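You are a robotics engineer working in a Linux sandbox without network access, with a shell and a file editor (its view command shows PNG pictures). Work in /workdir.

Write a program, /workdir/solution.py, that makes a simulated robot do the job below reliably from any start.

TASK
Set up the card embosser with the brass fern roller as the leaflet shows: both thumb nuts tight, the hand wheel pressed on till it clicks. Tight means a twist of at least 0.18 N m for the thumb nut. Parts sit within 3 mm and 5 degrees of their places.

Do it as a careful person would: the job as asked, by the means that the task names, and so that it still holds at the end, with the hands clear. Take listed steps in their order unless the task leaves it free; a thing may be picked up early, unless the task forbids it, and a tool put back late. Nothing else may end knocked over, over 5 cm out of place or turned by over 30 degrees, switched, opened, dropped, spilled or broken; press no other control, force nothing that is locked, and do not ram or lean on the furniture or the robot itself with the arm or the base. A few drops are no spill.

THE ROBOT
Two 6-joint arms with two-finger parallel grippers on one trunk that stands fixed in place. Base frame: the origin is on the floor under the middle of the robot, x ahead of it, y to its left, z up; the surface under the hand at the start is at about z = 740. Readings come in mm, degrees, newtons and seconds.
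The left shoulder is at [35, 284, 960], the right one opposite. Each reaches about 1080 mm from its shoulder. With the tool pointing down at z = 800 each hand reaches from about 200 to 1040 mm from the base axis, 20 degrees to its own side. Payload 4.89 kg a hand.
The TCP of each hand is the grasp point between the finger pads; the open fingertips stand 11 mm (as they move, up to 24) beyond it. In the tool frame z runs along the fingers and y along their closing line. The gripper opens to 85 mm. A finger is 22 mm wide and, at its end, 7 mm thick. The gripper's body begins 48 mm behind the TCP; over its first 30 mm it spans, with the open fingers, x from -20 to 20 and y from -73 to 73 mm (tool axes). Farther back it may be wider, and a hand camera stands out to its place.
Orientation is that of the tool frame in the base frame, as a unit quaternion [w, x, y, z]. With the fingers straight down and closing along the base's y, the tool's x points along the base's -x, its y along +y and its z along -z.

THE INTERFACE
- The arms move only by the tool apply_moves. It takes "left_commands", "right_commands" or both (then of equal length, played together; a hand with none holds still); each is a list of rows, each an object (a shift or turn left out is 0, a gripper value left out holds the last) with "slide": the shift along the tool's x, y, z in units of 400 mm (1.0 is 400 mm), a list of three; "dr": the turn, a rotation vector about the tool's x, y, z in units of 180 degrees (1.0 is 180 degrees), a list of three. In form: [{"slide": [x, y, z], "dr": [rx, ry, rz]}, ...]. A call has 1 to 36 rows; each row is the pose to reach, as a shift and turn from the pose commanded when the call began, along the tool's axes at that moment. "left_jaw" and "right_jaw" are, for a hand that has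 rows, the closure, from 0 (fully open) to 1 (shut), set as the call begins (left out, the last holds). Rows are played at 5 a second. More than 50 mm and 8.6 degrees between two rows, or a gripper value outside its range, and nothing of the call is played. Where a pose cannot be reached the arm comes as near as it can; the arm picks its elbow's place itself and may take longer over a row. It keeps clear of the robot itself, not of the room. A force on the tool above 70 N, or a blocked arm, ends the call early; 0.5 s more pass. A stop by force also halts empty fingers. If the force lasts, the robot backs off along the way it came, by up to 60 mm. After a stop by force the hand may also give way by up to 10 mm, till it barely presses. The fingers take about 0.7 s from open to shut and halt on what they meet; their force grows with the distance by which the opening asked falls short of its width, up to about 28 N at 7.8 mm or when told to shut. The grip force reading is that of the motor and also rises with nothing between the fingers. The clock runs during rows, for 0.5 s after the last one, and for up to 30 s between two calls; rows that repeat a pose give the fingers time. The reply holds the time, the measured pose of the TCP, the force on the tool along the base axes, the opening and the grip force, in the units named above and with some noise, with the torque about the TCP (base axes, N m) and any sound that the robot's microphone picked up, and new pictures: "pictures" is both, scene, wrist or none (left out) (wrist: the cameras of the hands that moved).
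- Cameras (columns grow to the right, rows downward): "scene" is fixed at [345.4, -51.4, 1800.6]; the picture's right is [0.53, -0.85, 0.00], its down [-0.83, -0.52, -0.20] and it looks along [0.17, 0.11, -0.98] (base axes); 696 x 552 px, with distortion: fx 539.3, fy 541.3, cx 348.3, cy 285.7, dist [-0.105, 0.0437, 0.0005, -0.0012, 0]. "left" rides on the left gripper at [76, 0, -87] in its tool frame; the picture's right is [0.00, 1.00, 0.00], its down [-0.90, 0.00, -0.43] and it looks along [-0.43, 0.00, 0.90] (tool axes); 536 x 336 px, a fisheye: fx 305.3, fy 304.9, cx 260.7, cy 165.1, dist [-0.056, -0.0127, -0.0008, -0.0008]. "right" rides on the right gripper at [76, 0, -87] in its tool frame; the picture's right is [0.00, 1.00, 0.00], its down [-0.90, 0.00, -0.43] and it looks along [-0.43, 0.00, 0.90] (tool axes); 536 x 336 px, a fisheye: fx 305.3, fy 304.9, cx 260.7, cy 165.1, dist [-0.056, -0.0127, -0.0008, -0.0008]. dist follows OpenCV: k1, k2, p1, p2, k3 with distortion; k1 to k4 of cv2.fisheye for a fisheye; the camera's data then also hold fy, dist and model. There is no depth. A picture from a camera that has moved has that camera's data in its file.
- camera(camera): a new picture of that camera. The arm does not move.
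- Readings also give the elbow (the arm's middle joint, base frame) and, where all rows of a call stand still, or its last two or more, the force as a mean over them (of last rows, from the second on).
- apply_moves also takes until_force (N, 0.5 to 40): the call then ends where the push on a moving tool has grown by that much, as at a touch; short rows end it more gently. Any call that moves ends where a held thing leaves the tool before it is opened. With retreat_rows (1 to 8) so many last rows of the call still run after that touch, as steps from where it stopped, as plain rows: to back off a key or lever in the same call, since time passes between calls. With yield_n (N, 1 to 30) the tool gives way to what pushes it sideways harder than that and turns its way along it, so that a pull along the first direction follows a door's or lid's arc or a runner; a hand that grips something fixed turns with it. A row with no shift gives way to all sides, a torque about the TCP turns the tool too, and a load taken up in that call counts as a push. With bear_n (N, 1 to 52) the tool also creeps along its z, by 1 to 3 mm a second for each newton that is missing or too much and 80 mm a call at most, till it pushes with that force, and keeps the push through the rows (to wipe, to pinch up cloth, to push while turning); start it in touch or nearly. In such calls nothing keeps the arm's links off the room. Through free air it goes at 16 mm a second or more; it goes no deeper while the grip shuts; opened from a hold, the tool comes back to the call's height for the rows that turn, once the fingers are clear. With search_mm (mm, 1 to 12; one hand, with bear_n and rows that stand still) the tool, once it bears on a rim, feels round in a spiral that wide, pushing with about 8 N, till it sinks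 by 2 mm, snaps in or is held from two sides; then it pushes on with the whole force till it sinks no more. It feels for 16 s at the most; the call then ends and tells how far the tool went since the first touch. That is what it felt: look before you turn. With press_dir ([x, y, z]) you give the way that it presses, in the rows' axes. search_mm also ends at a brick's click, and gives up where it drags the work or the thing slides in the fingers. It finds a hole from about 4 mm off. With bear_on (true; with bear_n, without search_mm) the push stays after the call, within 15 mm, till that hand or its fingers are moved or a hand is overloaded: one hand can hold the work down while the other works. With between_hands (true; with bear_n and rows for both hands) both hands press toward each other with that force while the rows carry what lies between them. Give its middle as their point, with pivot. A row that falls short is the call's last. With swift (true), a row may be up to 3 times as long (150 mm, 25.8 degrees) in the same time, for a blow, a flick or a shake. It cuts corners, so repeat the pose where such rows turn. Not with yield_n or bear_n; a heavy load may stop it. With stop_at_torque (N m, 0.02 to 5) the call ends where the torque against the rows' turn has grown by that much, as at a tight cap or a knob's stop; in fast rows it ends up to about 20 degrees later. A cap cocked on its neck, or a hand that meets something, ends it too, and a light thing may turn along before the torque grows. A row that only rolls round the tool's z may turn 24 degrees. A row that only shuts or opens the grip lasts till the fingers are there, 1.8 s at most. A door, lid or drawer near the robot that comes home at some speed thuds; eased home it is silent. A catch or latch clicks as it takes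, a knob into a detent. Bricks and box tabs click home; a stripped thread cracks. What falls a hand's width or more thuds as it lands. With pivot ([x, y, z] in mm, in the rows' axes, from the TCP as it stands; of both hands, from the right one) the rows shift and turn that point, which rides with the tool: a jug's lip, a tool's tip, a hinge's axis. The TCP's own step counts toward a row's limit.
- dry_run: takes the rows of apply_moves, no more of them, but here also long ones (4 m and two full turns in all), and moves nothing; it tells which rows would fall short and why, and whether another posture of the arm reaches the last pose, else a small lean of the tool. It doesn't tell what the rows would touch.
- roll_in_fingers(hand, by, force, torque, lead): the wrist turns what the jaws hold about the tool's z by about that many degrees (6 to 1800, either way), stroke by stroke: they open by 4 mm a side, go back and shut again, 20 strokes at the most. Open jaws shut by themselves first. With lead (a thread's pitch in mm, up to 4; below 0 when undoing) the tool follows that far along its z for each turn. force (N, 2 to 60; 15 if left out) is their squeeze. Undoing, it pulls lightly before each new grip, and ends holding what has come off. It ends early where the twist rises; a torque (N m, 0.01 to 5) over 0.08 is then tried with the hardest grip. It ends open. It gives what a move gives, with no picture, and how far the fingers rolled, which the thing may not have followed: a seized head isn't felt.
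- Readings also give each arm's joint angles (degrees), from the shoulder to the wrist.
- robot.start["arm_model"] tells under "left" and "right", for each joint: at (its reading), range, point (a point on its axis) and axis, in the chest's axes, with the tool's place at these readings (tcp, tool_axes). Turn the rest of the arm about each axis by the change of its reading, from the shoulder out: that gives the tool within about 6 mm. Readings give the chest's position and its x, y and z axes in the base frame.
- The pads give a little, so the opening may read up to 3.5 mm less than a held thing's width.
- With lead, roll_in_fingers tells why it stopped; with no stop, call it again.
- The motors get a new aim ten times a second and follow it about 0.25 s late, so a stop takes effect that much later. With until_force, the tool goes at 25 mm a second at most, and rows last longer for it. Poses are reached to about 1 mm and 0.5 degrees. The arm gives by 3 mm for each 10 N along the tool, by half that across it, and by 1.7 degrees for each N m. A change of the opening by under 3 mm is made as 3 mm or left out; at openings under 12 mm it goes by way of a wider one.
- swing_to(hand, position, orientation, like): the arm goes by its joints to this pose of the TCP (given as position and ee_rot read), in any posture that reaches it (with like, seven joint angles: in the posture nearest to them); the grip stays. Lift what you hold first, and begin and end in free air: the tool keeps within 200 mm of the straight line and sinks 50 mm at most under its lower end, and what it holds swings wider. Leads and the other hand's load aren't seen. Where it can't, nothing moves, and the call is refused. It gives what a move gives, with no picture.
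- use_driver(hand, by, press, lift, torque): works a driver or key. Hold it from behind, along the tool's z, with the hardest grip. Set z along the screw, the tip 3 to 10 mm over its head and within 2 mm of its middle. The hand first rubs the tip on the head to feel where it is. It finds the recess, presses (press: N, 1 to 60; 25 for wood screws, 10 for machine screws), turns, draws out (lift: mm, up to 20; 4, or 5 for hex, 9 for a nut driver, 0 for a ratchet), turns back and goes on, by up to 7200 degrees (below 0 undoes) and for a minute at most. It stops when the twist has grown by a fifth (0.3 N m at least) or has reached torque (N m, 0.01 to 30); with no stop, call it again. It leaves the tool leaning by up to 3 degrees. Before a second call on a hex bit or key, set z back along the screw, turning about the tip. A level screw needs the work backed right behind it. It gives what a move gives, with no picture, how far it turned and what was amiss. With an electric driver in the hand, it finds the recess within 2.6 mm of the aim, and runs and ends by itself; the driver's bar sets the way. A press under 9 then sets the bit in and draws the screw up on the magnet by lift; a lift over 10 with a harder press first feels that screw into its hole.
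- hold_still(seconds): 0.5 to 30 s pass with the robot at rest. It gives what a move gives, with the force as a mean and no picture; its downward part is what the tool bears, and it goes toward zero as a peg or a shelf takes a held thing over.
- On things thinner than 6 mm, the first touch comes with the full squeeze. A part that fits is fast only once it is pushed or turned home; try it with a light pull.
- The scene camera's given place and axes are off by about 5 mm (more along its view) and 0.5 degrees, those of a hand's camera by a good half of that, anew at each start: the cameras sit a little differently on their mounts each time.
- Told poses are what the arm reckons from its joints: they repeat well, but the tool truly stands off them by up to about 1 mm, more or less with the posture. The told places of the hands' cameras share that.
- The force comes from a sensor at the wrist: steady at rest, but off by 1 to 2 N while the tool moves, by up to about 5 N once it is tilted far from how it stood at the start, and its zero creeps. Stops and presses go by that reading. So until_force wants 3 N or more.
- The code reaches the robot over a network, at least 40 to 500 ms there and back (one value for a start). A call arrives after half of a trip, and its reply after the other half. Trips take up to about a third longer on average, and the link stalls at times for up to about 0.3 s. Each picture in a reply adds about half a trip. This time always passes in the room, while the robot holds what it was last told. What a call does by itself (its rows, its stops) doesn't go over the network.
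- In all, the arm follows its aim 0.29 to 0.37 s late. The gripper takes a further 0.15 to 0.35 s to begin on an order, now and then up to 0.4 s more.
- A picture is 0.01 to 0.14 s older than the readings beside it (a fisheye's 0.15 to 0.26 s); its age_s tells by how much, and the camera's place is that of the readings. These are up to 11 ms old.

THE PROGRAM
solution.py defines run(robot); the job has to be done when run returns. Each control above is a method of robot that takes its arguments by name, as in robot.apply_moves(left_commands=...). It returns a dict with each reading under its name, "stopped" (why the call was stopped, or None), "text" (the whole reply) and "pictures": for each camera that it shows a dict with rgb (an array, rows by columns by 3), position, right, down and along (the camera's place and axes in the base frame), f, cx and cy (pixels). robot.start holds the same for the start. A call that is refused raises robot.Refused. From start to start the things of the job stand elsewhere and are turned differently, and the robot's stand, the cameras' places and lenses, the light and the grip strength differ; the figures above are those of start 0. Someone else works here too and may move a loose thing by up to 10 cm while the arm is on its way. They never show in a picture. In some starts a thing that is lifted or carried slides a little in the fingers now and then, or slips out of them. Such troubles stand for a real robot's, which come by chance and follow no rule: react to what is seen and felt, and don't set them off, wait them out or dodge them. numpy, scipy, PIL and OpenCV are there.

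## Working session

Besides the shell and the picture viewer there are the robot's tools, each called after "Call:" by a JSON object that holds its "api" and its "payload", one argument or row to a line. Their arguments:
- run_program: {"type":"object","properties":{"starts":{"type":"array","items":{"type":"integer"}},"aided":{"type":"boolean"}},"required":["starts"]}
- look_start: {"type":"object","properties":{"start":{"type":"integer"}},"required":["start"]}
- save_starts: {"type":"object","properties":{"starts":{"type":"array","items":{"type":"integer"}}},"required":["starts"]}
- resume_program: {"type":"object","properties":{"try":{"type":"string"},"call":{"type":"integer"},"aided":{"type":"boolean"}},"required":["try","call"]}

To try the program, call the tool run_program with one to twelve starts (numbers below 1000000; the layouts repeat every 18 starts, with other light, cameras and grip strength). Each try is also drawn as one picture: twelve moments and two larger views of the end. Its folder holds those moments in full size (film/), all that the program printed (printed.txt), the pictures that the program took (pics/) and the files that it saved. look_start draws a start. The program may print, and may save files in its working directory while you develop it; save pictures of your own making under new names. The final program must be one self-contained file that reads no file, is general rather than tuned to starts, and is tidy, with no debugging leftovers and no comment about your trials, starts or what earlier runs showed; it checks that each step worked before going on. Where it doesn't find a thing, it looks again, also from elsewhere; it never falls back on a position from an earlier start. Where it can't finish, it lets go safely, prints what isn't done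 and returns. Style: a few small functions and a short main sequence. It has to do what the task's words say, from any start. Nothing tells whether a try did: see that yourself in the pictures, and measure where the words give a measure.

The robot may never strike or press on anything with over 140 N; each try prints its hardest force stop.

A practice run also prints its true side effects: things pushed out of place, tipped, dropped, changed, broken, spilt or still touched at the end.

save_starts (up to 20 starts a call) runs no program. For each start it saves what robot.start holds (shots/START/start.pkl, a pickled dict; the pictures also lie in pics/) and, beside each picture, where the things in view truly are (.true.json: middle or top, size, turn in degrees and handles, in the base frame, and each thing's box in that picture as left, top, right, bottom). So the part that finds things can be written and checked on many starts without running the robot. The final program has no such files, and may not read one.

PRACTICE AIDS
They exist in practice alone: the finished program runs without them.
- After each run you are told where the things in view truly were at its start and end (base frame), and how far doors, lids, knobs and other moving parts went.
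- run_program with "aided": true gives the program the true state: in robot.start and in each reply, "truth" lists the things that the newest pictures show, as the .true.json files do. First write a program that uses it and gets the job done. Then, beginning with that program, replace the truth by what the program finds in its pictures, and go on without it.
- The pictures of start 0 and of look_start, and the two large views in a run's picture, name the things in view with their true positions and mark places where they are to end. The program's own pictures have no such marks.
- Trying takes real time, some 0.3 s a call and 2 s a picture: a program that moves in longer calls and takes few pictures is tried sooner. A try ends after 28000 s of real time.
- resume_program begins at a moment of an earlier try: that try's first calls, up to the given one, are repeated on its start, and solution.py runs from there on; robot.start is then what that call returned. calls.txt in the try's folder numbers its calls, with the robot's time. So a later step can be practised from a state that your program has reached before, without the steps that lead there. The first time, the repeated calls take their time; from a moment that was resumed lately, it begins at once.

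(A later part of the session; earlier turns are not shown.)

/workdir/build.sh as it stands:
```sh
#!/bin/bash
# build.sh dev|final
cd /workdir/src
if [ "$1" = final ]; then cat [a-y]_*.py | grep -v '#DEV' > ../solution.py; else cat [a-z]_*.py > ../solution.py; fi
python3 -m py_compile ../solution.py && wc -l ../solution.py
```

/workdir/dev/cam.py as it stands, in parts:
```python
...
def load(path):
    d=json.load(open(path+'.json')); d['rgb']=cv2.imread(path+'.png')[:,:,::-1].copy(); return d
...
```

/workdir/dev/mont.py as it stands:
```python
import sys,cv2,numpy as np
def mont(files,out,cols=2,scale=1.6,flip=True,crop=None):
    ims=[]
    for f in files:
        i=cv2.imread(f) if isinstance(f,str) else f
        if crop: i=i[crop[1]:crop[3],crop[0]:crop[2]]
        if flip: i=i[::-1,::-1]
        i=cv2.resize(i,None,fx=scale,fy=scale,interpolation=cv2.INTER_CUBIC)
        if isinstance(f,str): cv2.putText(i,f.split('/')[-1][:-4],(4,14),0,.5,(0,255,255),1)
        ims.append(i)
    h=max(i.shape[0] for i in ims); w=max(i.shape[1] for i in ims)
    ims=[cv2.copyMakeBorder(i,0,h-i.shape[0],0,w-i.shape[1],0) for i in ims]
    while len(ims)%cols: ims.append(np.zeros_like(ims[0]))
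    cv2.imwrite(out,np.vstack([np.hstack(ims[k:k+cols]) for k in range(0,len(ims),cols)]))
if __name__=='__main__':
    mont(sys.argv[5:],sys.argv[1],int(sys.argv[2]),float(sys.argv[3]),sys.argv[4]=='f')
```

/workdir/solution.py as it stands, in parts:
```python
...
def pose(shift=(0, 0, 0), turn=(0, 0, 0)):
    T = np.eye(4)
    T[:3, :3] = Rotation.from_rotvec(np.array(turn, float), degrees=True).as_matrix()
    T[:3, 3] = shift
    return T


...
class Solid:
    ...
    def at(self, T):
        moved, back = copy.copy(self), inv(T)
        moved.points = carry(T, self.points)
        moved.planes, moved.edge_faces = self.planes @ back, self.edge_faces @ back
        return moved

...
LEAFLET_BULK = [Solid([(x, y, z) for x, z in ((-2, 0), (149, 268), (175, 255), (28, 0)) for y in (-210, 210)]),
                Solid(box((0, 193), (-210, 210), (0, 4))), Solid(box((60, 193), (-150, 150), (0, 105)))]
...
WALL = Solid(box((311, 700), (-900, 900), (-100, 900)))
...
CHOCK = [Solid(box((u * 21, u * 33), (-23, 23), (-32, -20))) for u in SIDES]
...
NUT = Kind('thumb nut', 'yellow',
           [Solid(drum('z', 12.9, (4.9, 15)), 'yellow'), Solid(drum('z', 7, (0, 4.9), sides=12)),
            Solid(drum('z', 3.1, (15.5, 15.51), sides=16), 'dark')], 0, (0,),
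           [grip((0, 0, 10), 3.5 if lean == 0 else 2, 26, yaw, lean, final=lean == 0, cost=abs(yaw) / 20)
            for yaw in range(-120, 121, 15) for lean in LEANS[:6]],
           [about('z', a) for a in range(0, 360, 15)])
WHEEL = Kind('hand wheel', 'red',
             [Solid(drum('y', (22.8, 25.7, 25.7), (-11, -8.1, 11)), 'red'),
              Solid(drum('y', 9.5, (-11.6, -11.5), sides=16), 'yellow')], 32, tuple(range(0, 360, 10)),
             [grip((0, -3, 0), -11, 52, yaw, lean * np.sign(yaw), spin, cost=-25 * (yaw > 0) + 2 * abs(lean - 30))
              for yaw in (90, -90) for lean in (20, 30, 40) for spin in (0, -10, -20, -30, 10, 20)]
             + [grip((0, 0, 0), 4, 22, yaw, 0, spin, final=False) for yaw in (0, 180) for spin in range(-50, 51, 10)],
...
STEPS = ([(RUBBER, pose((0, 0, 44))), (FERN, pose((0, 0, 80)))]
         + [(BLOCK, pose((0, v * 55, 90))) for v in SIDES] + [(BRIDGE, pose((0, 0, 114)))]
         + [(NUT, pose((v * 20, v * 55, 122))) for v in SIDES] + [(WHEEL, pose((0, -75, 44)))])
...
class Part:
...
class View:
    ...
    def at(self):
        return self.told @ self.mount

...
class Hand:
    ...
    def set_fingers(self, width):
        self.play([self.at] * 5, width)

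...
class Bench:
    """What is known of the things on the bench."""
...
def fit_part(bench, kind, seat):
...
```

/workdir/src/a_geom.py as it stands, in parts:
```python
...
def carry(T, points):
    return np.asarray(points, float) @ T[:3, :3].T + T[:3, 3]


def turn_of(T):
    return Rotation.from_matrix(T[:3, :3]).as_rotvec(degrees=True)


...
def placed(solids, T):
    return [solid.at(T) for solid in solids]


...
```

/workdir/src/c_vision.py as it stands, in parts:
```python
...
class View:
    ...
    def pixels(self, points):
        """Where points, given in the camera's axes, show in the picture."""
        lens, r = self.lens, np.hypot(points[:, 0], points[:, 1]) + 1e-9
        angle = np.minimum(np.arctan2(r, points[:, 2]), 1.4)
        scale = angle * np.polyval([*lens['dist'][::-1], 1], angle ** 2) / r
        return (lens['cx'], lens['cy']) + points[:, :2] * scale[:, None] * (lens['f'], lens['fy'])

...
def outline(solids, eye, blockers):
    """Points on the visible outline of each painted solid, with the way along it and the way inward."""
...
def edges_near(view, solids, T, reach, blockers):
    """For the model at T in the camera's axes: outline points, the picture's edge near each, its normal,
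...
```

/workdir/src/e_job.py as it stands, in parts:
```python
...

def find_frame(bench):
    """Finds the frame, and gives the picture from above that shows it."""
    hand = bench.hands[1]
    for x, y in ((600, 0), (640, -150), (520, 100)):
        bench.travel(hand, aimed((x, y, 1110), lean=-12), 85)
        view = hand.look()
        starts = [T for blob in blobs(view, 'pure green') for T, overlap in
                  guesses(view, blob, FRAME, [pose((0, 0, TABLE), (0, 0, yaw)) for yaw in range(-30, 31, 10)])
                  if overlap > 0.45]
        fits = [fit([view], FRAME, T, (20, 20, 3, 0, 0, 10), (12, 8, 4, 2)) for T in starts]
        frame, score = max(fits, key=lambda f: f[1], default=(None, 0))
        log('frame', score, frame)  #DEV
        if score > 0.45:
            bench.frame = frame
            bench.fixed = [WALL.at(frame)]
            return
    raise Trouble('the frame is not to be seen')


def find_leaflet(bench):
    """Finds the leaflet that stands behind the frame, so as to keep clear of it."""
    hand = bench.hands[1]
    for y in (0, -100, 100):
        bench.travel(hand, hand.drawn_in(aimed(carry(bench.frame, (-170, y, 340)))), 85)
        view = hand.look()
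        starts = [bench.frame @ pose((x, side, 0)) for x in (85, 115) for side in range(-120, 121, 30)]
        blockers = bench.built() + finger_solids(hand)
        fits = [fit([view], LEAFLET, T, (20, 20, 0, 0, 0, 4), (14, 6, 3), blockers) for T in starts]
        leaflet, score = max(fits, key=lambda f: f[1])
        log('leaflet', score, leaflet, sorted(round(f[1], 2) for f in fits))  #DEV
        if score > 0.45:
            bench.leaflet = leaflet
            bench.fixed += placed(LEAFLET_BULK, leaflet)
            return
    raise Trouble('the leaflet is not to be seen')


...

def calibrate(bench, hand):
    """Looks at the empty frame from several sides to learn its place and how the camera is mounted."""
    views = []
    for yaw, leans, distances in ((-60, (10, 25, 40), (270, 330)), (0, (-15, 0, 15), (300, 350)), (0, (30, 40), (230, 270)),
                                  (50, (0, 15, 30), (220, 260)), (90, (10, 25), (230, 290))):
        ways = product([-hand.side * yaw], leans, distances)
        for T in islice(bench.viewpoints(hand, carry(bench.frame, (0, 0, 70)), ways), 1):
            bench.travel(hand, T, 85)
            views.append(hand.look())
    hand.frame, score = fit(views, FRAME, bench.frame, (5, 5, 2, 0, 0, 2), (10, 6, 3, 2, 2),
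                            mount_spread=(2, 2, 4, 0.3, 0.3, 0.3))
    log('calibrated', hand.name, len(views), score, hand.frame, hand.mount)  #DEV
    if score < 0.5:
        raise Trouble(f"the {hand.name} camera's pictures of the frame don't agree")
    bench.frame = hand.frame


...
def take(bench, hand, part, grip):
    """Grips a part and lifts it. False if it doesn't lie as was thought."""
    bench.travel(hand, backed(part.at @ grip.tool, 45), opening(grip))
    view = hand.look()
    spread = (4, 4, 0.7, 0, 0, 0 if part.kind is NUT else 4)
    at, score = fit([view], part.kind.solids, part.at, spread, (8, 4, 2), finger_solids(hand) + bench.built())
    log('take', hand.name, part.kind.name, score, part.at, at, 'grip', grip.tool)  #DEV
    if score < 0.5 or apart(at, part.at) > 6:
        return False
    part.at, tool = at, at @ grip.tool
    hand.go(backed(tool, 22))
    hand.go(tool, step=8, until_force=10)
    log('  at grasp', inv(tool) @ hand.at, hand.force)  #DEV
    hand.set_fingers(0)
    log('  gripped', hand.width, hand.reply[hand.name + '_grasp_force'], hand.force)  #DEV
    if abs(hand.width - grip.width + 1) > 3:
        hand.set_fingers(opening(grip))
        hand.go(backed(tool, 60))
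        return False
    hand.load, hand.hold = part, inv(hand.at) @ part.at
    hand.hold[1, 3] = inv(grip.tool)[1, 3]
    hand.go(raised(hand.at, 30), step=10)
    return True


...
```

View /workdir/runs/007_start0/film.png

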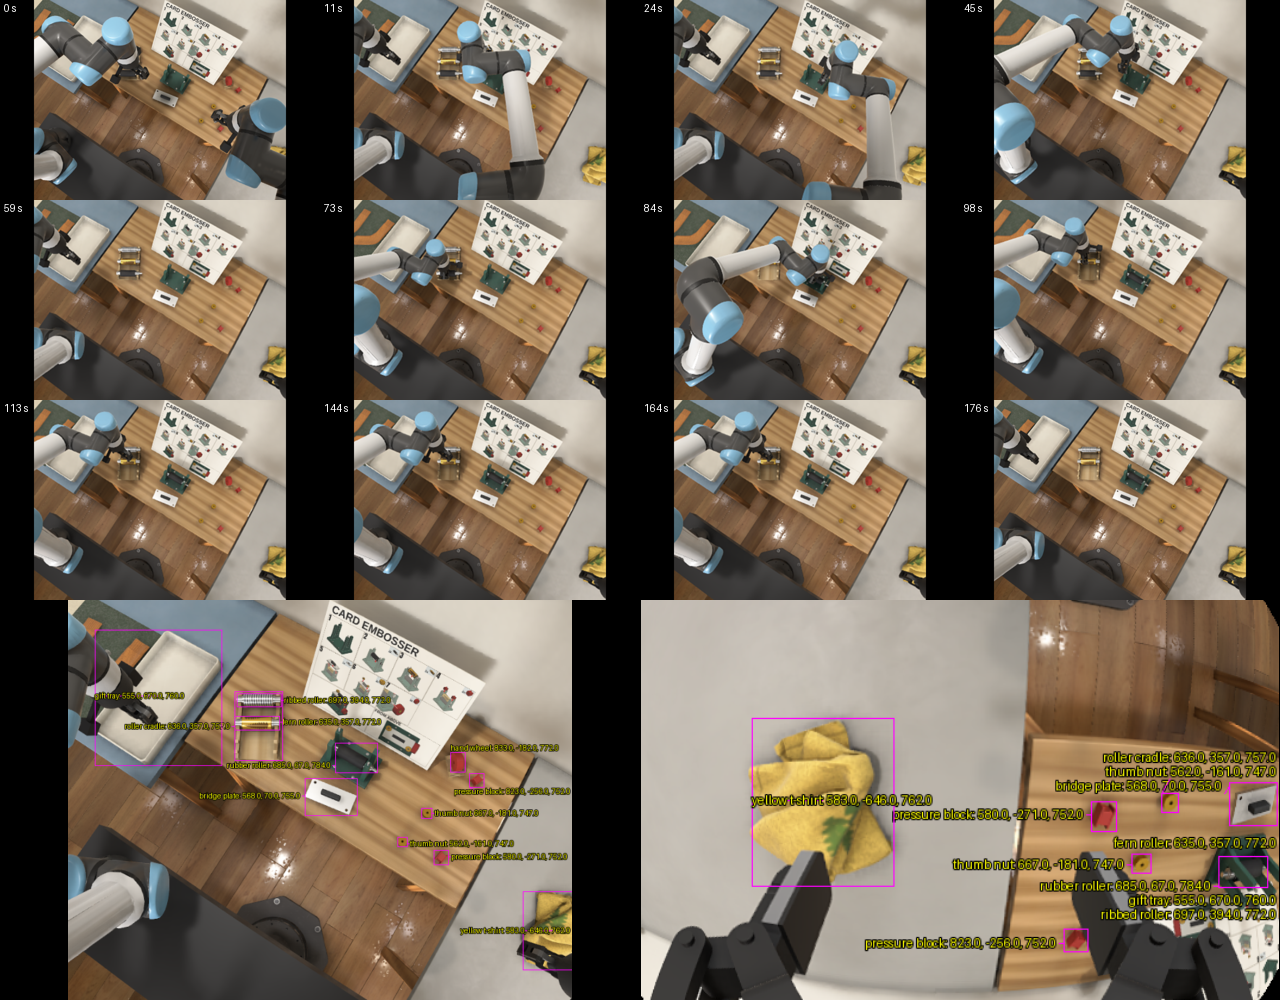

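```bash
cd /workdir; P=runs/007_start0/pics; python3 dev/mont.py /tmp/m.png 2 1.4 f $P/046_left.png $P/052_left.png $P/055_left.png $P/061_left.png $P/064_left.png $P/069_left.png
```

```text
(no output)
```

View /tmp/m.png

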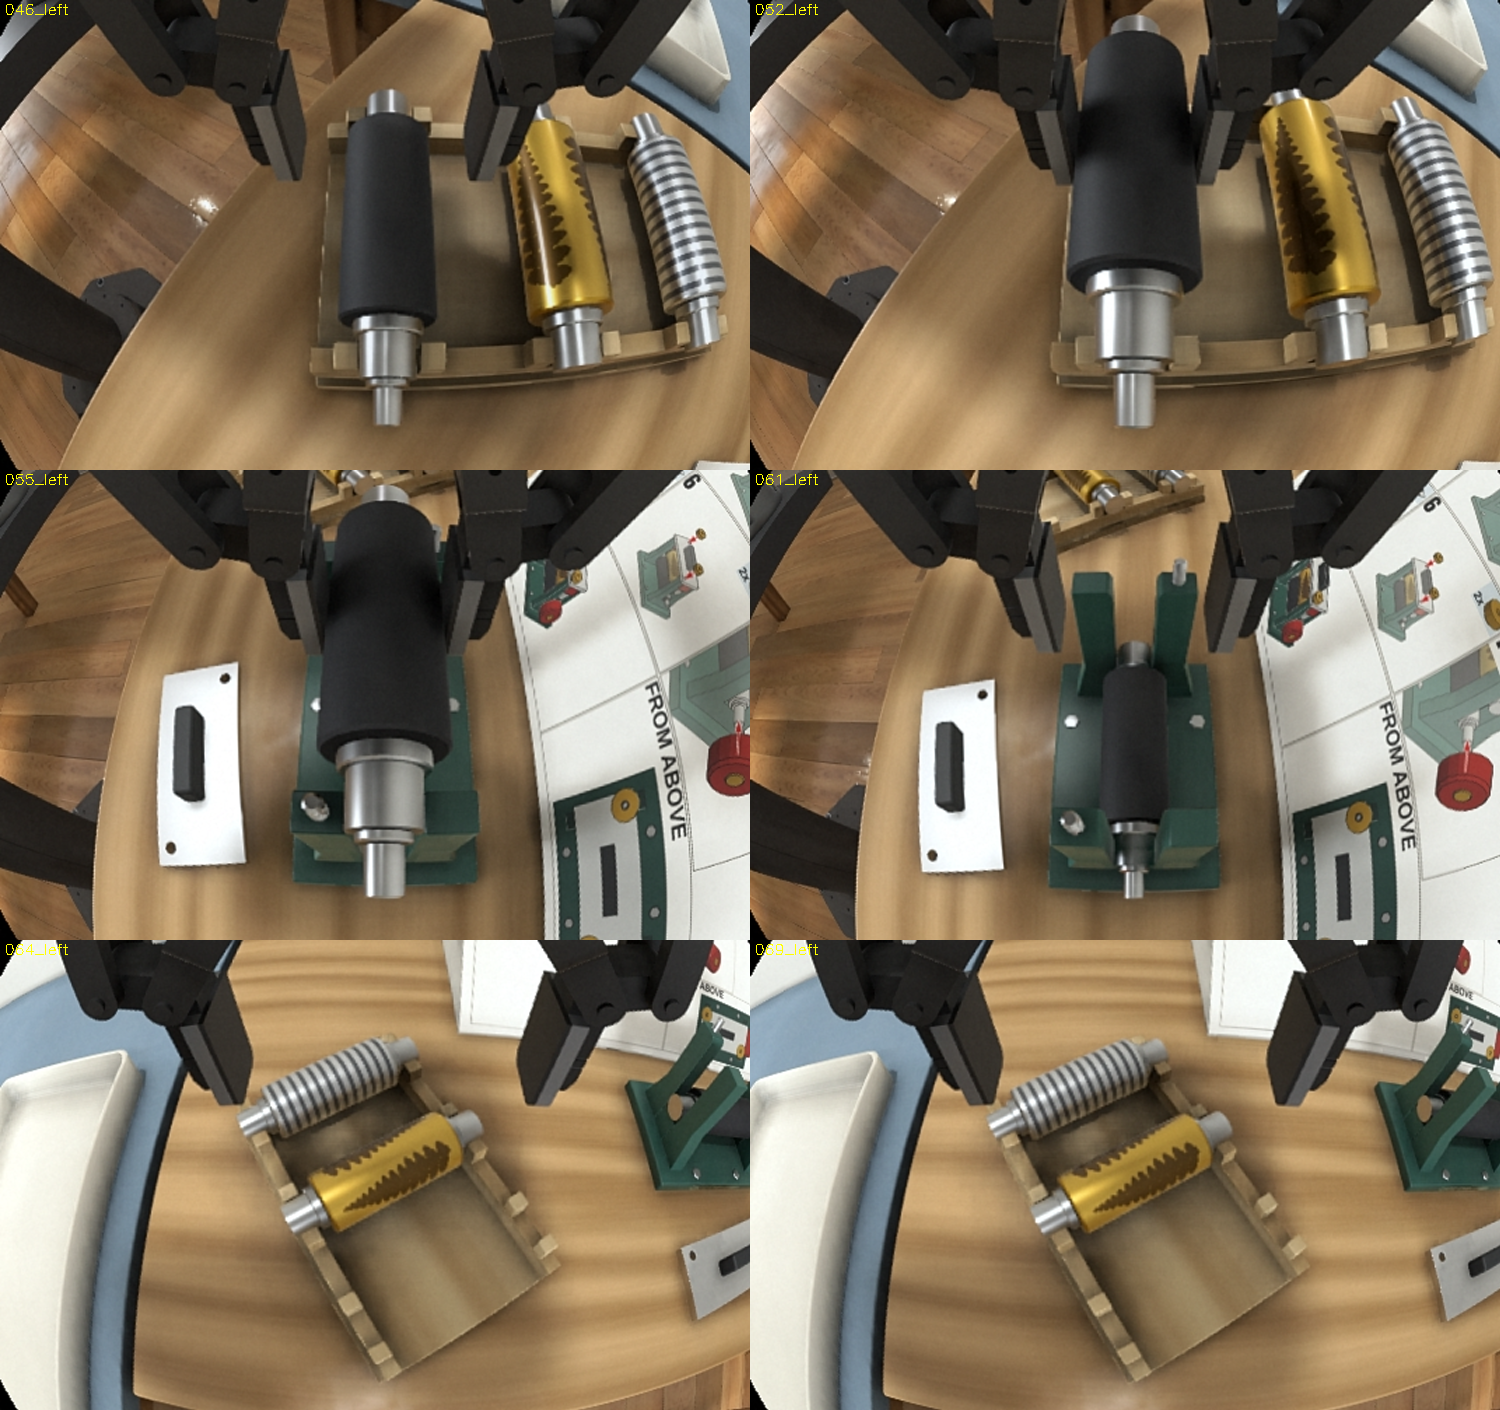

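```bash
cd /workdir; cat > src/z_dev.py <<'E'


import pickle as _pickle, sys as _sys


def _fmt(a):
    if isinstance(a, np.ndarray) and a.shape == (4, 4):
        return '<' + ' '.join(f'{v:.1f}' for v in a[:3, 3]) + ' | ' + ' '.join(f'{v:.1f}' for v in turn_of(a)) + '>'
    if isinstance(a, np.ndarray):
        return '[' + ' '.join(f'{v:.2f}' for v in a.ravel()) + ']'
    if isinstance(a, (list, tuple)):
        return '(' + ', '.join(_fmt(v) for v in a) + ')'
    if isinstance(a, (float, np.floating)):
        return f'{a:.2f}'
    return str(a)


def log(*args):
    print(*[_fmt(a) for a in args])


def overlay(view, solids, T, blockers=(), scale=2, reach=2):
    image = cv2.resize(view.lens['rgb'], None, fx=scale, fy=scale, interpolation=cv2.INTER_CUBIC)[..., ::-1].copy()
    C, local = inv(view.at) @ T, placed(blockers, inv(T))
    for _, points, _, _ in outline(solids, inv(C)[:3, 3], local):
        for p in (view.pixels(carry(C, points)) + 0.5) * scale - 0.5:
            cv2.circle(image, tuple(int(round(v)) for v in p), 1, (255, 0, 255), -1)
    points, edge, normal, _ = edges_near(view, solids, C, reach, local)
    miss = abs(((view.pixels(carry(C, points)) - edge) * normal).sum(1))
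    for p, m in zip((edge + 0.5) * scale - 0.5, miss):
        cv2.circle(image, tuple(int(round(v)) for v in p), 1, (0, 255, 0) if m < 1 else (255, 128, 0), -1)
    return image


_fit, _count = fit, [0]


def fit(views, solids, T, spread, *args, **options):
    result = _fit(views, solids, T, spread, *args, **options)
    caller = _sys._getframe(1).f_code.co_name
    if caller not in ('spot', 'find_frame', 'find_leaflet', 'calibrate', '<listcomp>', '<genexpr>', '<module>') and __name__ != 'solution':
        blockers = args[1] if len(args) > 1 else options.get('blockers', ())
        _count[0] += 1
        name = f'fit{_count[0]:03d}_{caller}'
        cv2.imwrite(name + '.jpg', overlay(views[-1], solids, result[0], blockers))
        plain = lambda ss: [(s.points, s.paint) for s in ss]
        _pickle.dump(dict(views=[(v.lens, v.mount.copy()) for v in views], solids=plain(solids), T=T, spread=spread,
                          reaches=args[0] if args else (6, 3, 2), blockers=plain(blockers), result=result), open(name + '.pkl', 'wb'))
        print('   [' + name + ']', end=' ')
    return result
E
sed -i 's/if score < 0.5 or apart(at, part.at) > 6:/if score < 0.3 or apart(at, part.at) > 6:/' src/e_job.py
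./build.sh dev
```

```text
949 ../solution.py
```

Call:
{"api": "run_program", "payload": {
  "starts": [0]
}}

```text
start 0: the program ran to its end; ended at 242 s after 128 calls; force stops 0; side effects: none; picture: runs/008_start0/film.png
truly, at the start (base frame, mm): rubber roller middle [578.0, 313.0, 772.0], turned 31.0 degrees; fern roller middle [635.0, 357.0, 772.0], turned 31.0 degrees; pressure block middle [580.0, -271.0, 752.0], turned -101.0 degrees; pressure block middle [823.0, -256.0, 752.0], turned 67.0 degrees; bridge plate middle [568.0, 70.0, 755.0], turned 99.0 degrees; thumb nut middle [667.0, -181.0, 747.0], turned 134.0 degrees; thumb nut middle [562.0, -161.0, 747.0], turned 81.0 degrees; hand wheel middle [833.0, -182.0, 772.0], turned -142.0 degrees; roller cradle middle [636.0, 357.0, 757.0], turned -59.0 degrees; ribbed roller middle [697.0, 394.0, 772.0], turned 31.0 degrees; embosser leaflet middle [873.0, 87.0, 873.0], turned -90.0 degrees
truly, at the end (base frame, mm): rubber roller middle [685.0, 67.0, 784.0], turned 0.0 degrees; fern roller middle [685.0, 75.0, 820.0], turned 0.0 degrees; pressure block middle [685.0, 20.0, 842.0], turned -90.0 degrees; bridge plate middle [685.0, 75.0, 870.0], turned 90.0 degrees; thumb nut middle [656.0, -209.0, 747.0], turned -126.0 degrees; thumb nut middle [562.0, -161.0, 747.0], turned 81.0 degrees; hand wheel middle [833.0, -182.0, 772.0], turned -142.0 degrees; yellow t-shirt middle [583.0, -646.0, 762.0], its own corners (two of the hem, then the upper outer ends) [[564.0, -698.0, 743.0], [582.0, -639.0, 742.0], [650.0, -667.0, 741.0], [471.0, -596.0, 741.0]], the middle of its top edge [591.0, -589.0, 742.0], 22% lying open; roller cradle middle [635.0, 357.0, 757.0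], turned -59.0 degrees; gift tray middle [555.0, 670.0, 760.0], turned -90.0 degrees; ribbed roller middle [697.0, 394.0, 772.0], turned 31.0 degrees
 -0.1 | -0.1 -0.6 0.1>
   [fit014_line_up]   frame here 0.74 <0.2 -0.0 0.5 | 0.0 0.0 -0.0>
  lined up <0.2 0.8 22.1 | -0.0 0.2 -0.3> [0.00 -0.20 -0.10]
  in <-0.4 -0.3 -0.5 | 0.2 -0.1 0.1> [-0.50 -1.00 4.80]
   [fit015_fit_part]   seated 0.88 <-0.5 -0.6 -1.1 | -0.4 -0.1 0.1>
recognise pressure block <578.9 -271.0 739.8 | 0.0 0.0 -11.9> ((0.87, <580.5 -269.9 740.0 | 0.0 0.0 -11.1>))
   [fit016_take] take left pressure block 1.00 <580.5 -269.9 740.0 | 0.0 0.0 -11.1> <578.9 -270.1 741.5 | 0.0 0.0 -11.3> grip <-0.0 0.0 35.0 | 0.0 180.0 0.0>
  at grasp <-0.2 -1.2 0.2 | 0.1 0.2 0.2> [0.60 0.60 0.50]
  gripped 21.20 28.30 [0.70 0.40 0.50]
   [fit017_check_hold]   hold 0.95 <-1.0 0.6 0.0 | -0.2 2.1 -0.0>
   [fit018_check_hold]   hold 0.93 <0.2 0.1 -0.1 | -0.0 -0.1 -0.0>
   [fit019_line_up]   frame here 0.78 <-0.2 -0.2 0.7 | 0.0 0.0 0.0>
  lined up <-0.3 -0.5 27.3 | -0.1 -0.0 0.2> [0.30 0.30 -0.20]
  in <-0.1 0.4 -0.9 | -0.1 -0.0 0.2> [-0.50 0.60 4.80]
   [fit020_fit_part]   seated 0.93 <-0.8 0.0 -0.0 | -1.2 0.2 -1.0>
recognise bridge plate <566.4 70.5 740.1 | 0.0 0.0 9.2> ((0.90, <566.6 70.8 741.2 | 0.0 0.0 9.2>))
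   [fit021_take] take left bridge plate 0.96 <566.6 70.8 741.2 | 0.0 0.0 9.2> <567.1 70.8 741.2 | 0.0 0.0 9.2> grip <-0.0 0.0 35.7 | 127.3 127.3 -0.0>
  at grasp <-0.3 0.2 -0.1 | -0.1 0.2 -0.2> [0.20 0.10 0.20]
  gripped 14.00 27.90 [-1.00 0.60 2.80]
   [fit022_check_hold]   hold 0.86 <-0.2 -0.8 -0.0 | -0.1 -0.2 0.3>
   [fit023_check_hold]   hold 0.79 <0.1 -0.3 -0.0 | -0.2 -0.1 0.0>
   [fit024_line_up]   frame here 0.84 <0.3 0.2 0.2 | 0.0 0.0 0.0>
  lined up <0.8 0.3 17.9 | -0.1 0.3 -0.3> [0.20 0.30 -1.90]
   stopped: stopped in row 6 (left hand): the force on the tool changed by as much as was asked; the commanded pose now lies on the row's line, as far along as th
  in <0.1 -0.4 0.5 | -0.1 -0.2 -0.3> [-0.20 -0.10 -0.90]
   [fit025_fit_part]   seated 0.88 <-0.1 -0.4 0.3 | 0.1 0.2 -0.3>
recognise thumb nut <665.6 -181.1 740.0 | 0.0 0.0 -8.0> ((0.81, <667.2 -180.5 739.6 | 0.0 0.0 7.6>))
   [fit026_take] take left thumb nut 0.87 <667.2 -180.5 739.6 | 0.0 0.0 7.6> <666.5 -179.9 739.6 | 0.0 0.0 7.6> grip <-0.0 0.0 27.7 | 0.0 180.0 0.0>
  at grasp <-0.4 -0.0 -0.4 | 0.1 0.0 -0.1> [0.00 -0.40 0.20]
  gripped 25.60 27.60 [0.10 0.10 0.40]
   [fit027_check_hold]   hold 0.98 <0.6 1.2 -0.9 | -0.0 -2.7 0.0>
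   stopped: stopped in row 7 (left hand): the held thing left the tool; the commanded pose is now the measured one
Not done: the left hand was stopped on its way
```

```bash
cd /workdir; cat runs/008_start0/printed.txt | sed -n 7,45p; ls runs/008_start0; R=runs/008_start0; python3 dev/mont.py /tmp/m.png 2 0.7 f $R/fit006*.jpg $R/fit007*.jpg $R/fit011*.jpg $R/fit014*.jpg $R/fit026*.jpg $R/fit027*.jpg; tail -12 $R/calls.txt
```

```text
recognise rubber roller <571.9 321.0 772.3 | 0.0 0.0 31.0> ((0.82, <572.3 321.0 773.3 | 0.0 0.0 31.0>))
   [fit001_take] take left rubber roller 0.81 <572.3 321.0 773.3 | 0.0 0.0 31.0> <573.1 320.2 773.1 | 0.0 0.0 30.8> grip <-0.0 0.0 14.3 | 127.3 127.3 -0.0>
  at grasp <0.3 -0.1 -0.5 | -0.2 -0.1 0.1> [0.30 -0.10 -0.10]
  gripped 35.60 27.60 [-0.40 0.70 0.80]
   [fit002_check_hold]   hold 0.58 <-2.4 -0.3 -0.1 | -0.0 1.3 -0.1>
   [fit003_check_hold]   hold 0.57 <1.7 -0.6 2.4 | 0.0 -0.9 0.3>
   [fit004_line_up]   frame here 0.82 <0.1 -0.2 0.5 | 0.0 0.0 -0.0>
  lined up <-0.1 -0.1 82.9 | 0.0 -0.1 0.1> [0.70 0.10 -3.30]
   stopped: stopped in row 19 (left hand): the force on the tool changed by as much as was asked; the commanded pose now lies on the row's line, as far along as t
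  in <0.3 -0.1 -0.2 | 0.0 -0.1 0.1> [-0.40 -0.20 -2.20]
   [fit005_fit_part]   seated 0.67 <0.0 1.7 1.5 | -0.1 -0.3 0.3>
recognise fern roller <633.9 358.1 771.9 | 0.0 0.0 31.5> ((0.60, <633.7 357.5 773.1 | 0.0 0.0 30.9>))
   [fit006_take] take left fern roller 0.44 <633.7 357.5 773.1 | 0.0 0.0 30.9> <635.0 355.8 771.3 | 0.0 0.0 31.1> grip <-0.0 0.0 14.3 | 127.3 127.3 -0.0>
  at grasp <-0.4 0.0 0.2 | -0.1 0.1 -0.3> [-0.20 -0.10 0.30]
  gripped 35.60 27.70 [-0.10 -0.10 -0.10]
   [fit007_check_hold]   hold 0.37 <-1.3 -0.1 -0.9 | 0.0 0.1 0.4>
   [fit008_check_hold]   hold 0.32 <0.4 -0.7 0.3 | 0.1 -0.5 -0.6>
   [fit009_line_up]   frame here 0.90 <0.2 0.3 0.5 | 0.0 0.0 -0.0>
  lined up <0.5 0.5 46.7 | 0.4 0.0 0.1> [0.30 0.10 -3.80]
   stopped: stopped in row 6 (left hand): the force on the tool changed by as much as was asked; the commanded pose now lies on the row's line, as far along as th
  in <0.3 0.2 29.6 | 0.6 -0.2 -0.1> [0.80 0.10 -4.80]
   [fit010_fit_part]   seated 0.23 <2.6 3.2 1.4 | -0.9 0.2 2.3>
recognise pressure block <822.5 -256.9 739.8 | 0.0 0.0 -21.6> ((0.86, <823.2 -255.5 740.1 | 0.0 0.0 -23.0>))
   [fit011_take] take right pressure block 0.88 <823.2 -255.5 740.1 | 0.0 0.0 -23.0> <823.0 -256.0 741.5 | 0.0 0.0 -23.3> grip <0.0 -0.0 35.0 | -180.0 0.0 0.0>
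  at grasp <0.3 0.7 0.0 | -0.2 -0.2 0.2> [-0.20 -0.10 0.30]
  gripped 21.60 28.00 [-0.10 -0.10 0.20]
   [fit012_check_hold]   hold 0.77 <-1.5 0.2 0.5 | -0.0 2.2 0.0>
   [fit013_check_hold]   hold 0.95 <-0.3 -0.0 -0.1 | -0.1 -0.6 0.1>
   [fit014_line_up]   frame here 0.74 <0.2 -0.0 0.5 | 0.0 0.0 -0.0>
  lined up <0.2 0.8 22.1 | -0.0 0.2 -0.3> [0.00 -0.20 -0.10]
  in <-0.4 -0.3 -0.5 | 0.2 -0.1 0.1> [-0.50 -1.00 4.80]
   [fit015_fit_part]   seated 0.88 <-0.5 -0.6 -1.1 | -0.4 -0.1 0.1>
recognise pressure block <578.9 -271.0 739.8 | 0.0 0.0 -11.9> ((0.87, <580.5 -269.9 740.0 | 0.0 0.0 -11.1>))
   [fit016_take] take left pressure block 1.00 <580.5 -269.9 740.0 | 0.0 0.0 -11.1> <578.9 -270.1 741.5 | 0.0 0.0 -11.3> grip <-0.0 0.0 35.0 | 0.0 180.0 0.0>
  at grasp <-0.2 -1.2 0.2 | 0.1 0.2 0.2> [0.60 0.60 0.50]
  gripped 21.20 28.30 [0.70 0.40 0.50]
   [fit017_check_hold]   hold 0.95 <-1.0 0.6 0.0 | -0.2 2.1 -0.0>
   [fit018_check_hold]   hold 0.93 <0.2 0.1 -0.1 | -0.0 -0.1 -0.0>
   [fit019_line_up]   frame here 0.78 <-0.2 -0.2 0.7 | 0.0 0.0 0.0>
calls.txt
film
film.png
fit001_take.jpg
fit001_take.pkl
fit002_check_hold.jpg
fit002_check_hold.pkl
fit003_check_hold.jpg
fit003_check_hold.pkl
fit004_line_up.jpg
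fit004_line_up.pkl
fit005_fit_part.jpg
fit005_fit_part.pkl
fit006_take.jpg
fit006_take.pkl
fit007_check_hold.jpg
fit007_check_hold.pkl
fit008_check_hold.jpg
fit008_check_hold.pkl
fit009_line_up.jpg
fit009_line_up.pkl
fit010_fit_part.jpg
fit010_fit_part.pkl
fit011_take.jpg
fit011_take.pkl
fit012_check_hold.jpg
fit012_check_hold.pkl
fit013_check_hold.jpg
fit013_check_hold.pkl
fit014_line_up.jpg
fit014_line_up.pkl
fit015_fit_part.jpg
fit015_fit_part.pkl
fit016_take.jpg
fit016_take.pkl
fit017_check_hold.jpg
fit017_check_hold.pkl
fit018_check_hold.jpg
fit018_check_hold.pkl
fit019_line_up.jpg
fit019_line_up.pkl
fit020_fit_part.jpg
fit020_fit_part.pkl
fit021_take.jpg
fit021_take.pkl
fit022_check_hold.jpg
fit022_check_hold.pkl
fit023_check_hold.jpg
fit023_check_hold.pkl
fit024_line_up.jpg
fit024_line_up.pkl
fit025_fit_part.jpg
fit025_fit_part.pkl
fit026_take.jpg
fit026_take.pkl
fit027_check_hold.jpg
fit027_check_hold.pkl
pics
printed.txt
solution.py
117 216.1 s camera
118 220.8 s apply_moves
119 225.9 s apply_moves
120 226.0 s camera
121 227.3 s apply_moves
122 229.2 s apply_moves
123 231.4 s apply_moves
124 233.2 s apply_moves
125 233.3 s camera
126 235.7 s apply_moves
127 240.2 s apply_moves
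128 241.6 s apply_moves
```

View /tmp/m.png

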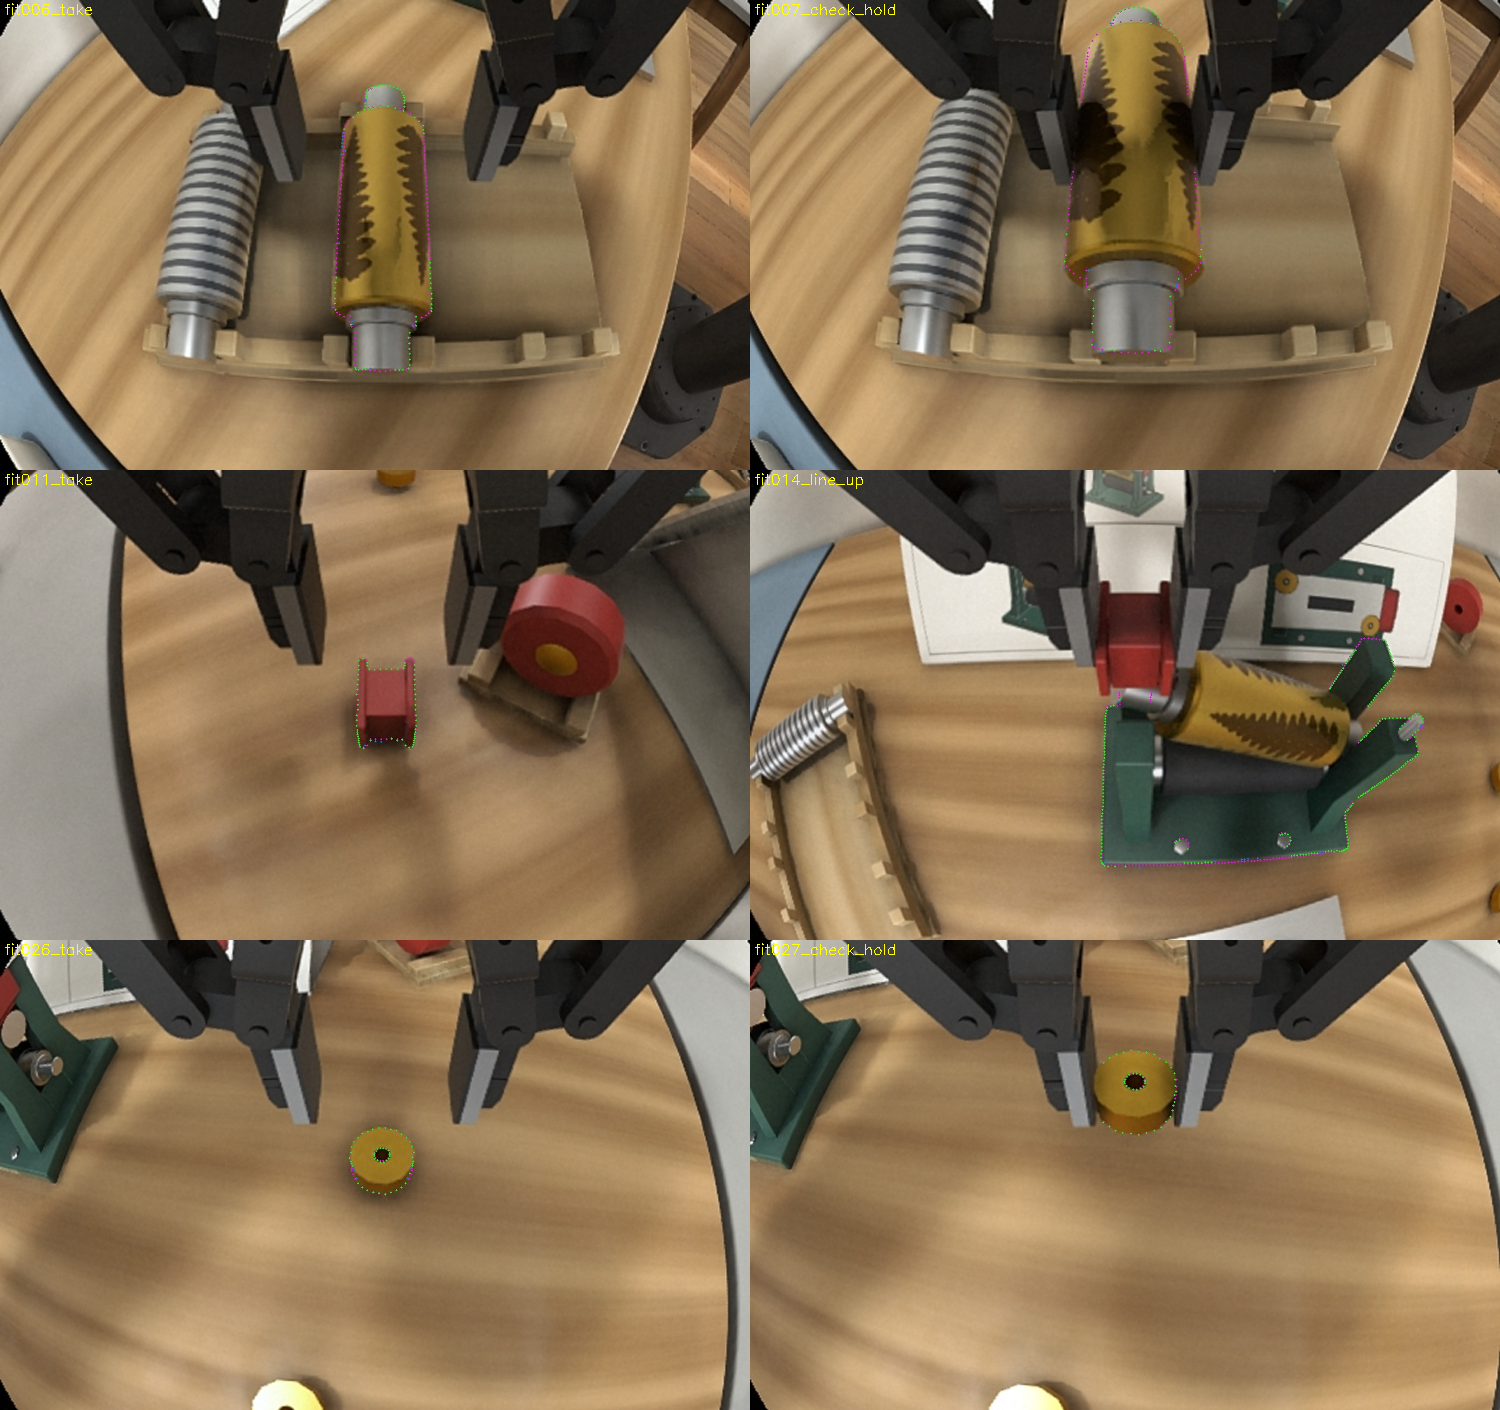

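```bash
cd /workdir; ls runs/008_start0/film; python3 -c "
import pickle
s=pickle.load(open('shots/0/start.pkl','rb'))
print(s.keys()); print(s['text'])
"
```

```text
00_0s.png
01_17s.png
02_33s.png
03_53s.png
04_71s.png
05_91s.png
06_106s.png
07_127s.png
08_150s.png
09_185s.png
10_213s.png
11_242s.png
dict_keys(['stopped', 'text', 'clock', 'left_position', 'left_ee_rot', 'left_force', 'left_ft_torque', 'left_gripper_width', 'left_grasp_force', 'left_joint angles', 'left_elbow', 'right_position', 'right_ee_rot', 'right_force', 'right_ft_torque', 'right_gripper_width', 'right_grasp_force', 'right_joint angles', 'right_elbow', 'chest position', 'chest axes', 'pictures', 'arm_model'])
clock: 0.0
left_position: [523.8, 198.6, 1076.5]
left_ee_rot: [0.0, 0.0, 1.0, 0.0]
left_force: [0.0, 0.0, 0.0]
left_ft_torque: [0.0, 0.0, 0.0]
left_gripper_width: 85.2
left_grasp_force: 0.0
left_joint angles: [10.4, 1.3, 0.0, 98.5, 99.8, 90.0, 10.4]
left_elbow: [67.8, 411.0, 1384.9]
right_position: [517.9, -213.6, 1115.1]
right_ee_rot: [0.0, 0.0, 1.0, 0.0]
right_force: [0.0, 0.0, 0.0]
right_ft_torque: [0.0, 0.0, 0.0]
right_gripper_width: 85.2
right_grasp_force: 0.1
right_joint angles: [8.8, -0.9, 0.0, 95.0, 94.1, 90.0, 8.8]
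right_elbow: [52.0, -414.0, 1384.9]
chest position: [-0.1, 0.0, 959.8]
chest axes: [[1.0, 0.0, 0.0], [0.0, 1.0, 0.0], [0.0, 0.0, 1.0]]
```

View /workdir/runs/008_start0/film.png

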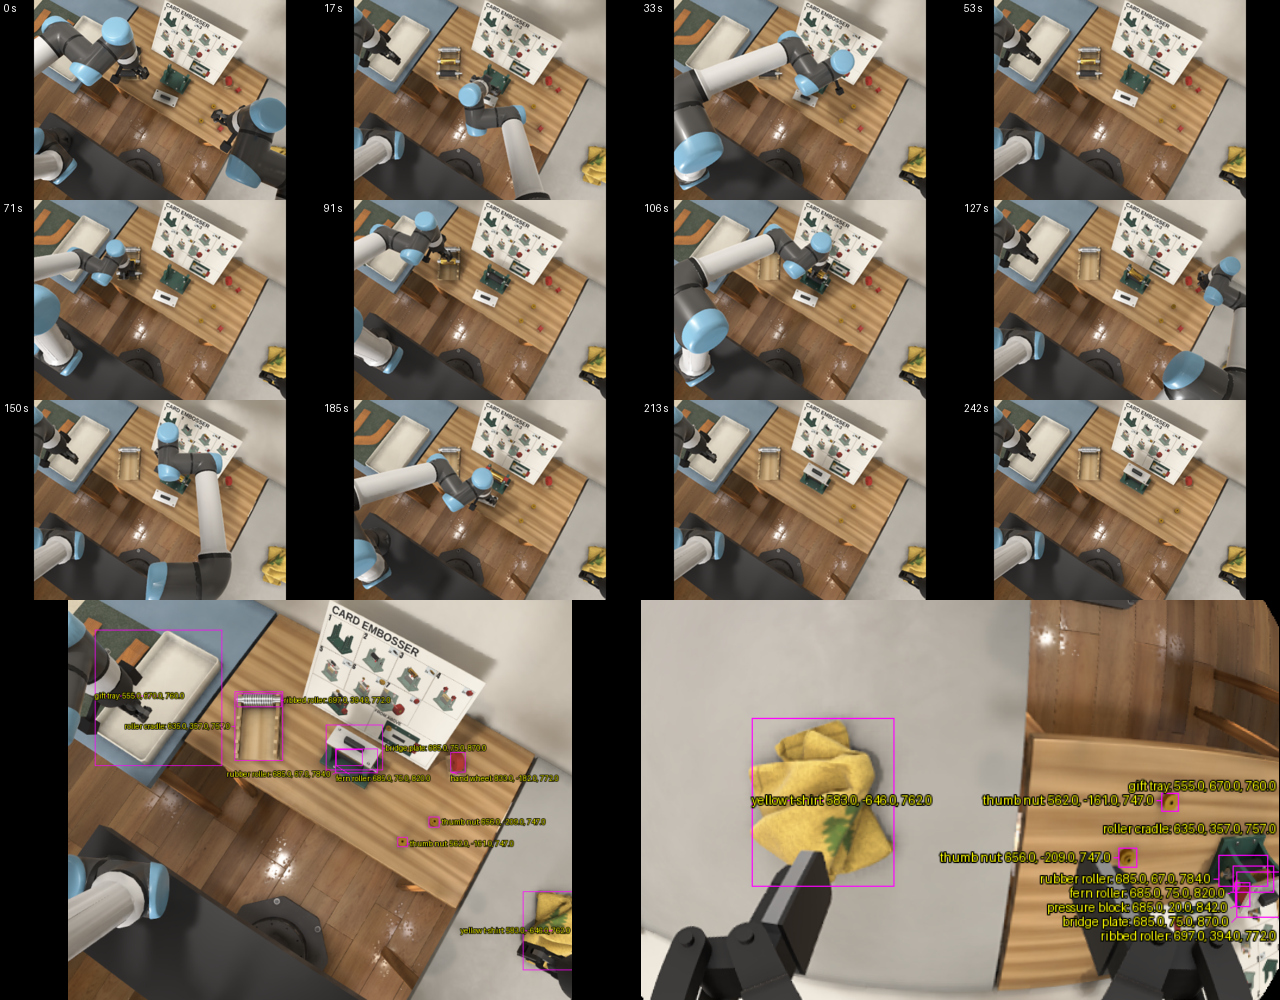

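```bash
cd /workdir; python3 -c "
from PIL import Image
im=Image.open('runs/008_start0/film.png'); print(im.size)
im.crop((1100,780,1200,880)).resize((800,800),Image.BICUBIC).save('/tmp/m.png')"
```

```text
(1280, 1000)
```

View /tmp/m.png

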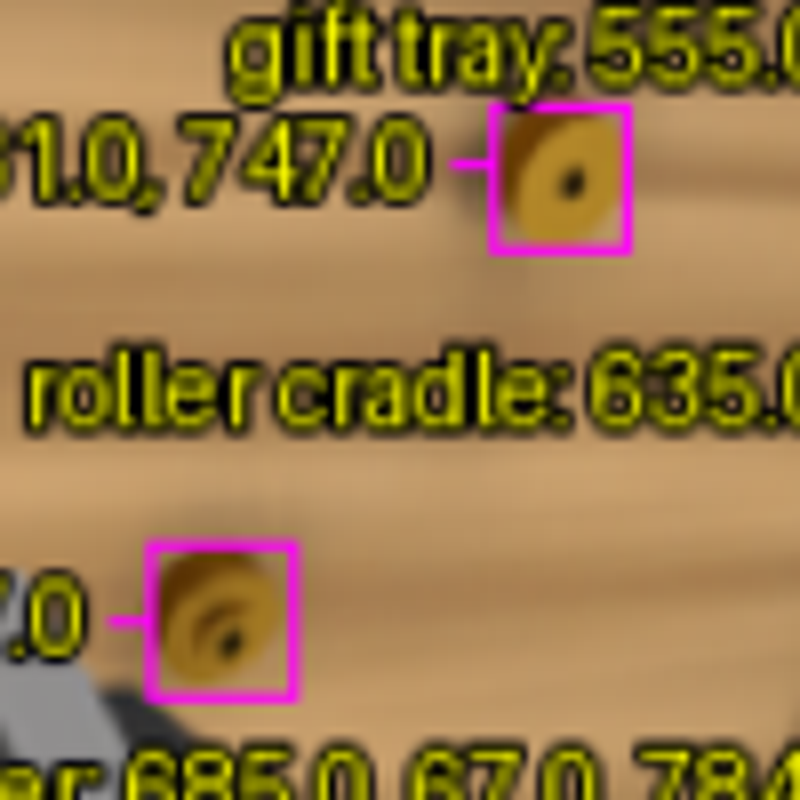

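```bash
cd /workdir; grep -n "calibrated\|leaflet" runs/008_start0/printed.txt | cut -c1-150; cat > exp.sh <<'E'
#!/bin/bash
# exp.sh file : dev build with an experiment's run() appended
cd /workdir; cat src/[a-z]_*.py $1 > solution.py; python3 -m py_compile solution.py && wc -l solution.py
E
chmod +x exp.sh
cat > dev/exp1.py <<'E'

def run(robot):
    print(robot.start.keys())
    robot.start.setdefault('arm_model', {n: {'point': [[35, s * 284, 0]]} for n, s in (('left', 1), ('right', -1))})
    bench = Bench(robot)
    print(bench.hands[0].base)
    bench.hands[0].frame = bench.frame = pose((684.1, 75.6, 741.3))
    bench.hands[1].frame = pose((684.9, 75.3, 741.0))
    bench.hands[0].mount[:] = pose((0.5, -2.4, -5.6), (0.1, -0.1, 0))
    bench.hands[1].mount[:] = pose((0.2, 1.2, 3.8), (-0.1, 0, -0.1))
    bench.leaflet = pose((770.3, 74, 741))
    bench.fixed = [WALL.at(bench.frame)] + placed(LEAFLET_BULK, bench.leaflet)
    bench.fitted = [Part(k, bench.frame @ s) for k, s in STEPS[:5]]
    bench.loose = [Part(NUT, pose((562, -161, 740))), Part(WHEEL, pose((833, -182, 772), (0, 0, 38)))]
    bench.fixed += placed(CHOCK, bench.loose[1].at)
    bench.hands[0].set_fingers(85)
    fit_part(bench, *STEPS[5])
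    fit_part(bench, *STEPS[7])
E
python3 -c "
import pickle
s=pickle.load(open('shots/0/start.pkl','rb'))
print(s['arm_model']['left'])"; ./exp.sh dev/exp1.py
```

```text
2:leaflet 1.00 <769.7 74.1 744.1 | 0.0 0.0 -0.2> (0.31, 0.32, 0.35, 0.41, 0.41, 0.41, 0.43, 0.44, 0.45, 0.48, 0.48, 0.52, 0.52, 0.54, 0.60, 0.61, 0.81
3:calibrated right 5 0.79 <684.9 75.4 740.9 | 0.0 0.0 -0.0> <0.6 0.8 3.8 | -0.2 -0.1 -0.1>
4:calibrated left 5 0.85 <684.0 75.7 741.2 | 0.0 0.0 0.0> <0.4 -2.8 -5.4 | 0.0 -0.1 -0.1>
{'at': [10.37, 1.32, 0.0, 98.47, 99.82, 90.0, 10.36], 'range': [[-170.0, 170.0], [-95.0, 112.0], [0.0, 0.0], [2.0, 164.0], [-66.0, 273.0], [-170.0, 170.0], [-175.0, 175.0]], 'point': [[60.0, 420.0, 0.0], [35.2, 284.3, 0.0], [35.2, 284.3, 0.0], [68.3, 411.4, 424.9], [448.3, 341.8, 358.3], [425.5, 216.9, 358.3], [523.9, 198.9, 258.3]], 'axis': [[0.0, 0.0, -1.0], [0.18, 0.9837, 0.0], [0.0, 0.0, 0.0], [0.18, 0.9837, 0.0], [-0.18, -0.9837, 0.0], [0.9837, -0.18, 0.0007], [-0.0007, 0.0001, 1.0]], 'slides': [False, False, False, False, False, False, False], 'tcp': [524.0, 198.9, 116.3], 'tool_axes': [[-1.0, 0.0001, -0.0007], [0.0001, 1.0, -0.0001], [0.0007, -0.0001, -1.0]]}
967 solution.py
```

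```bash
cd /workdir; sed -i 's/\[\[35, s \* 284, 0\]\]/[[60, s * 420, 0]]/' dev/exp1.py; ./exp.sh dev/exp1.py
```

```text
967 solution.py
```

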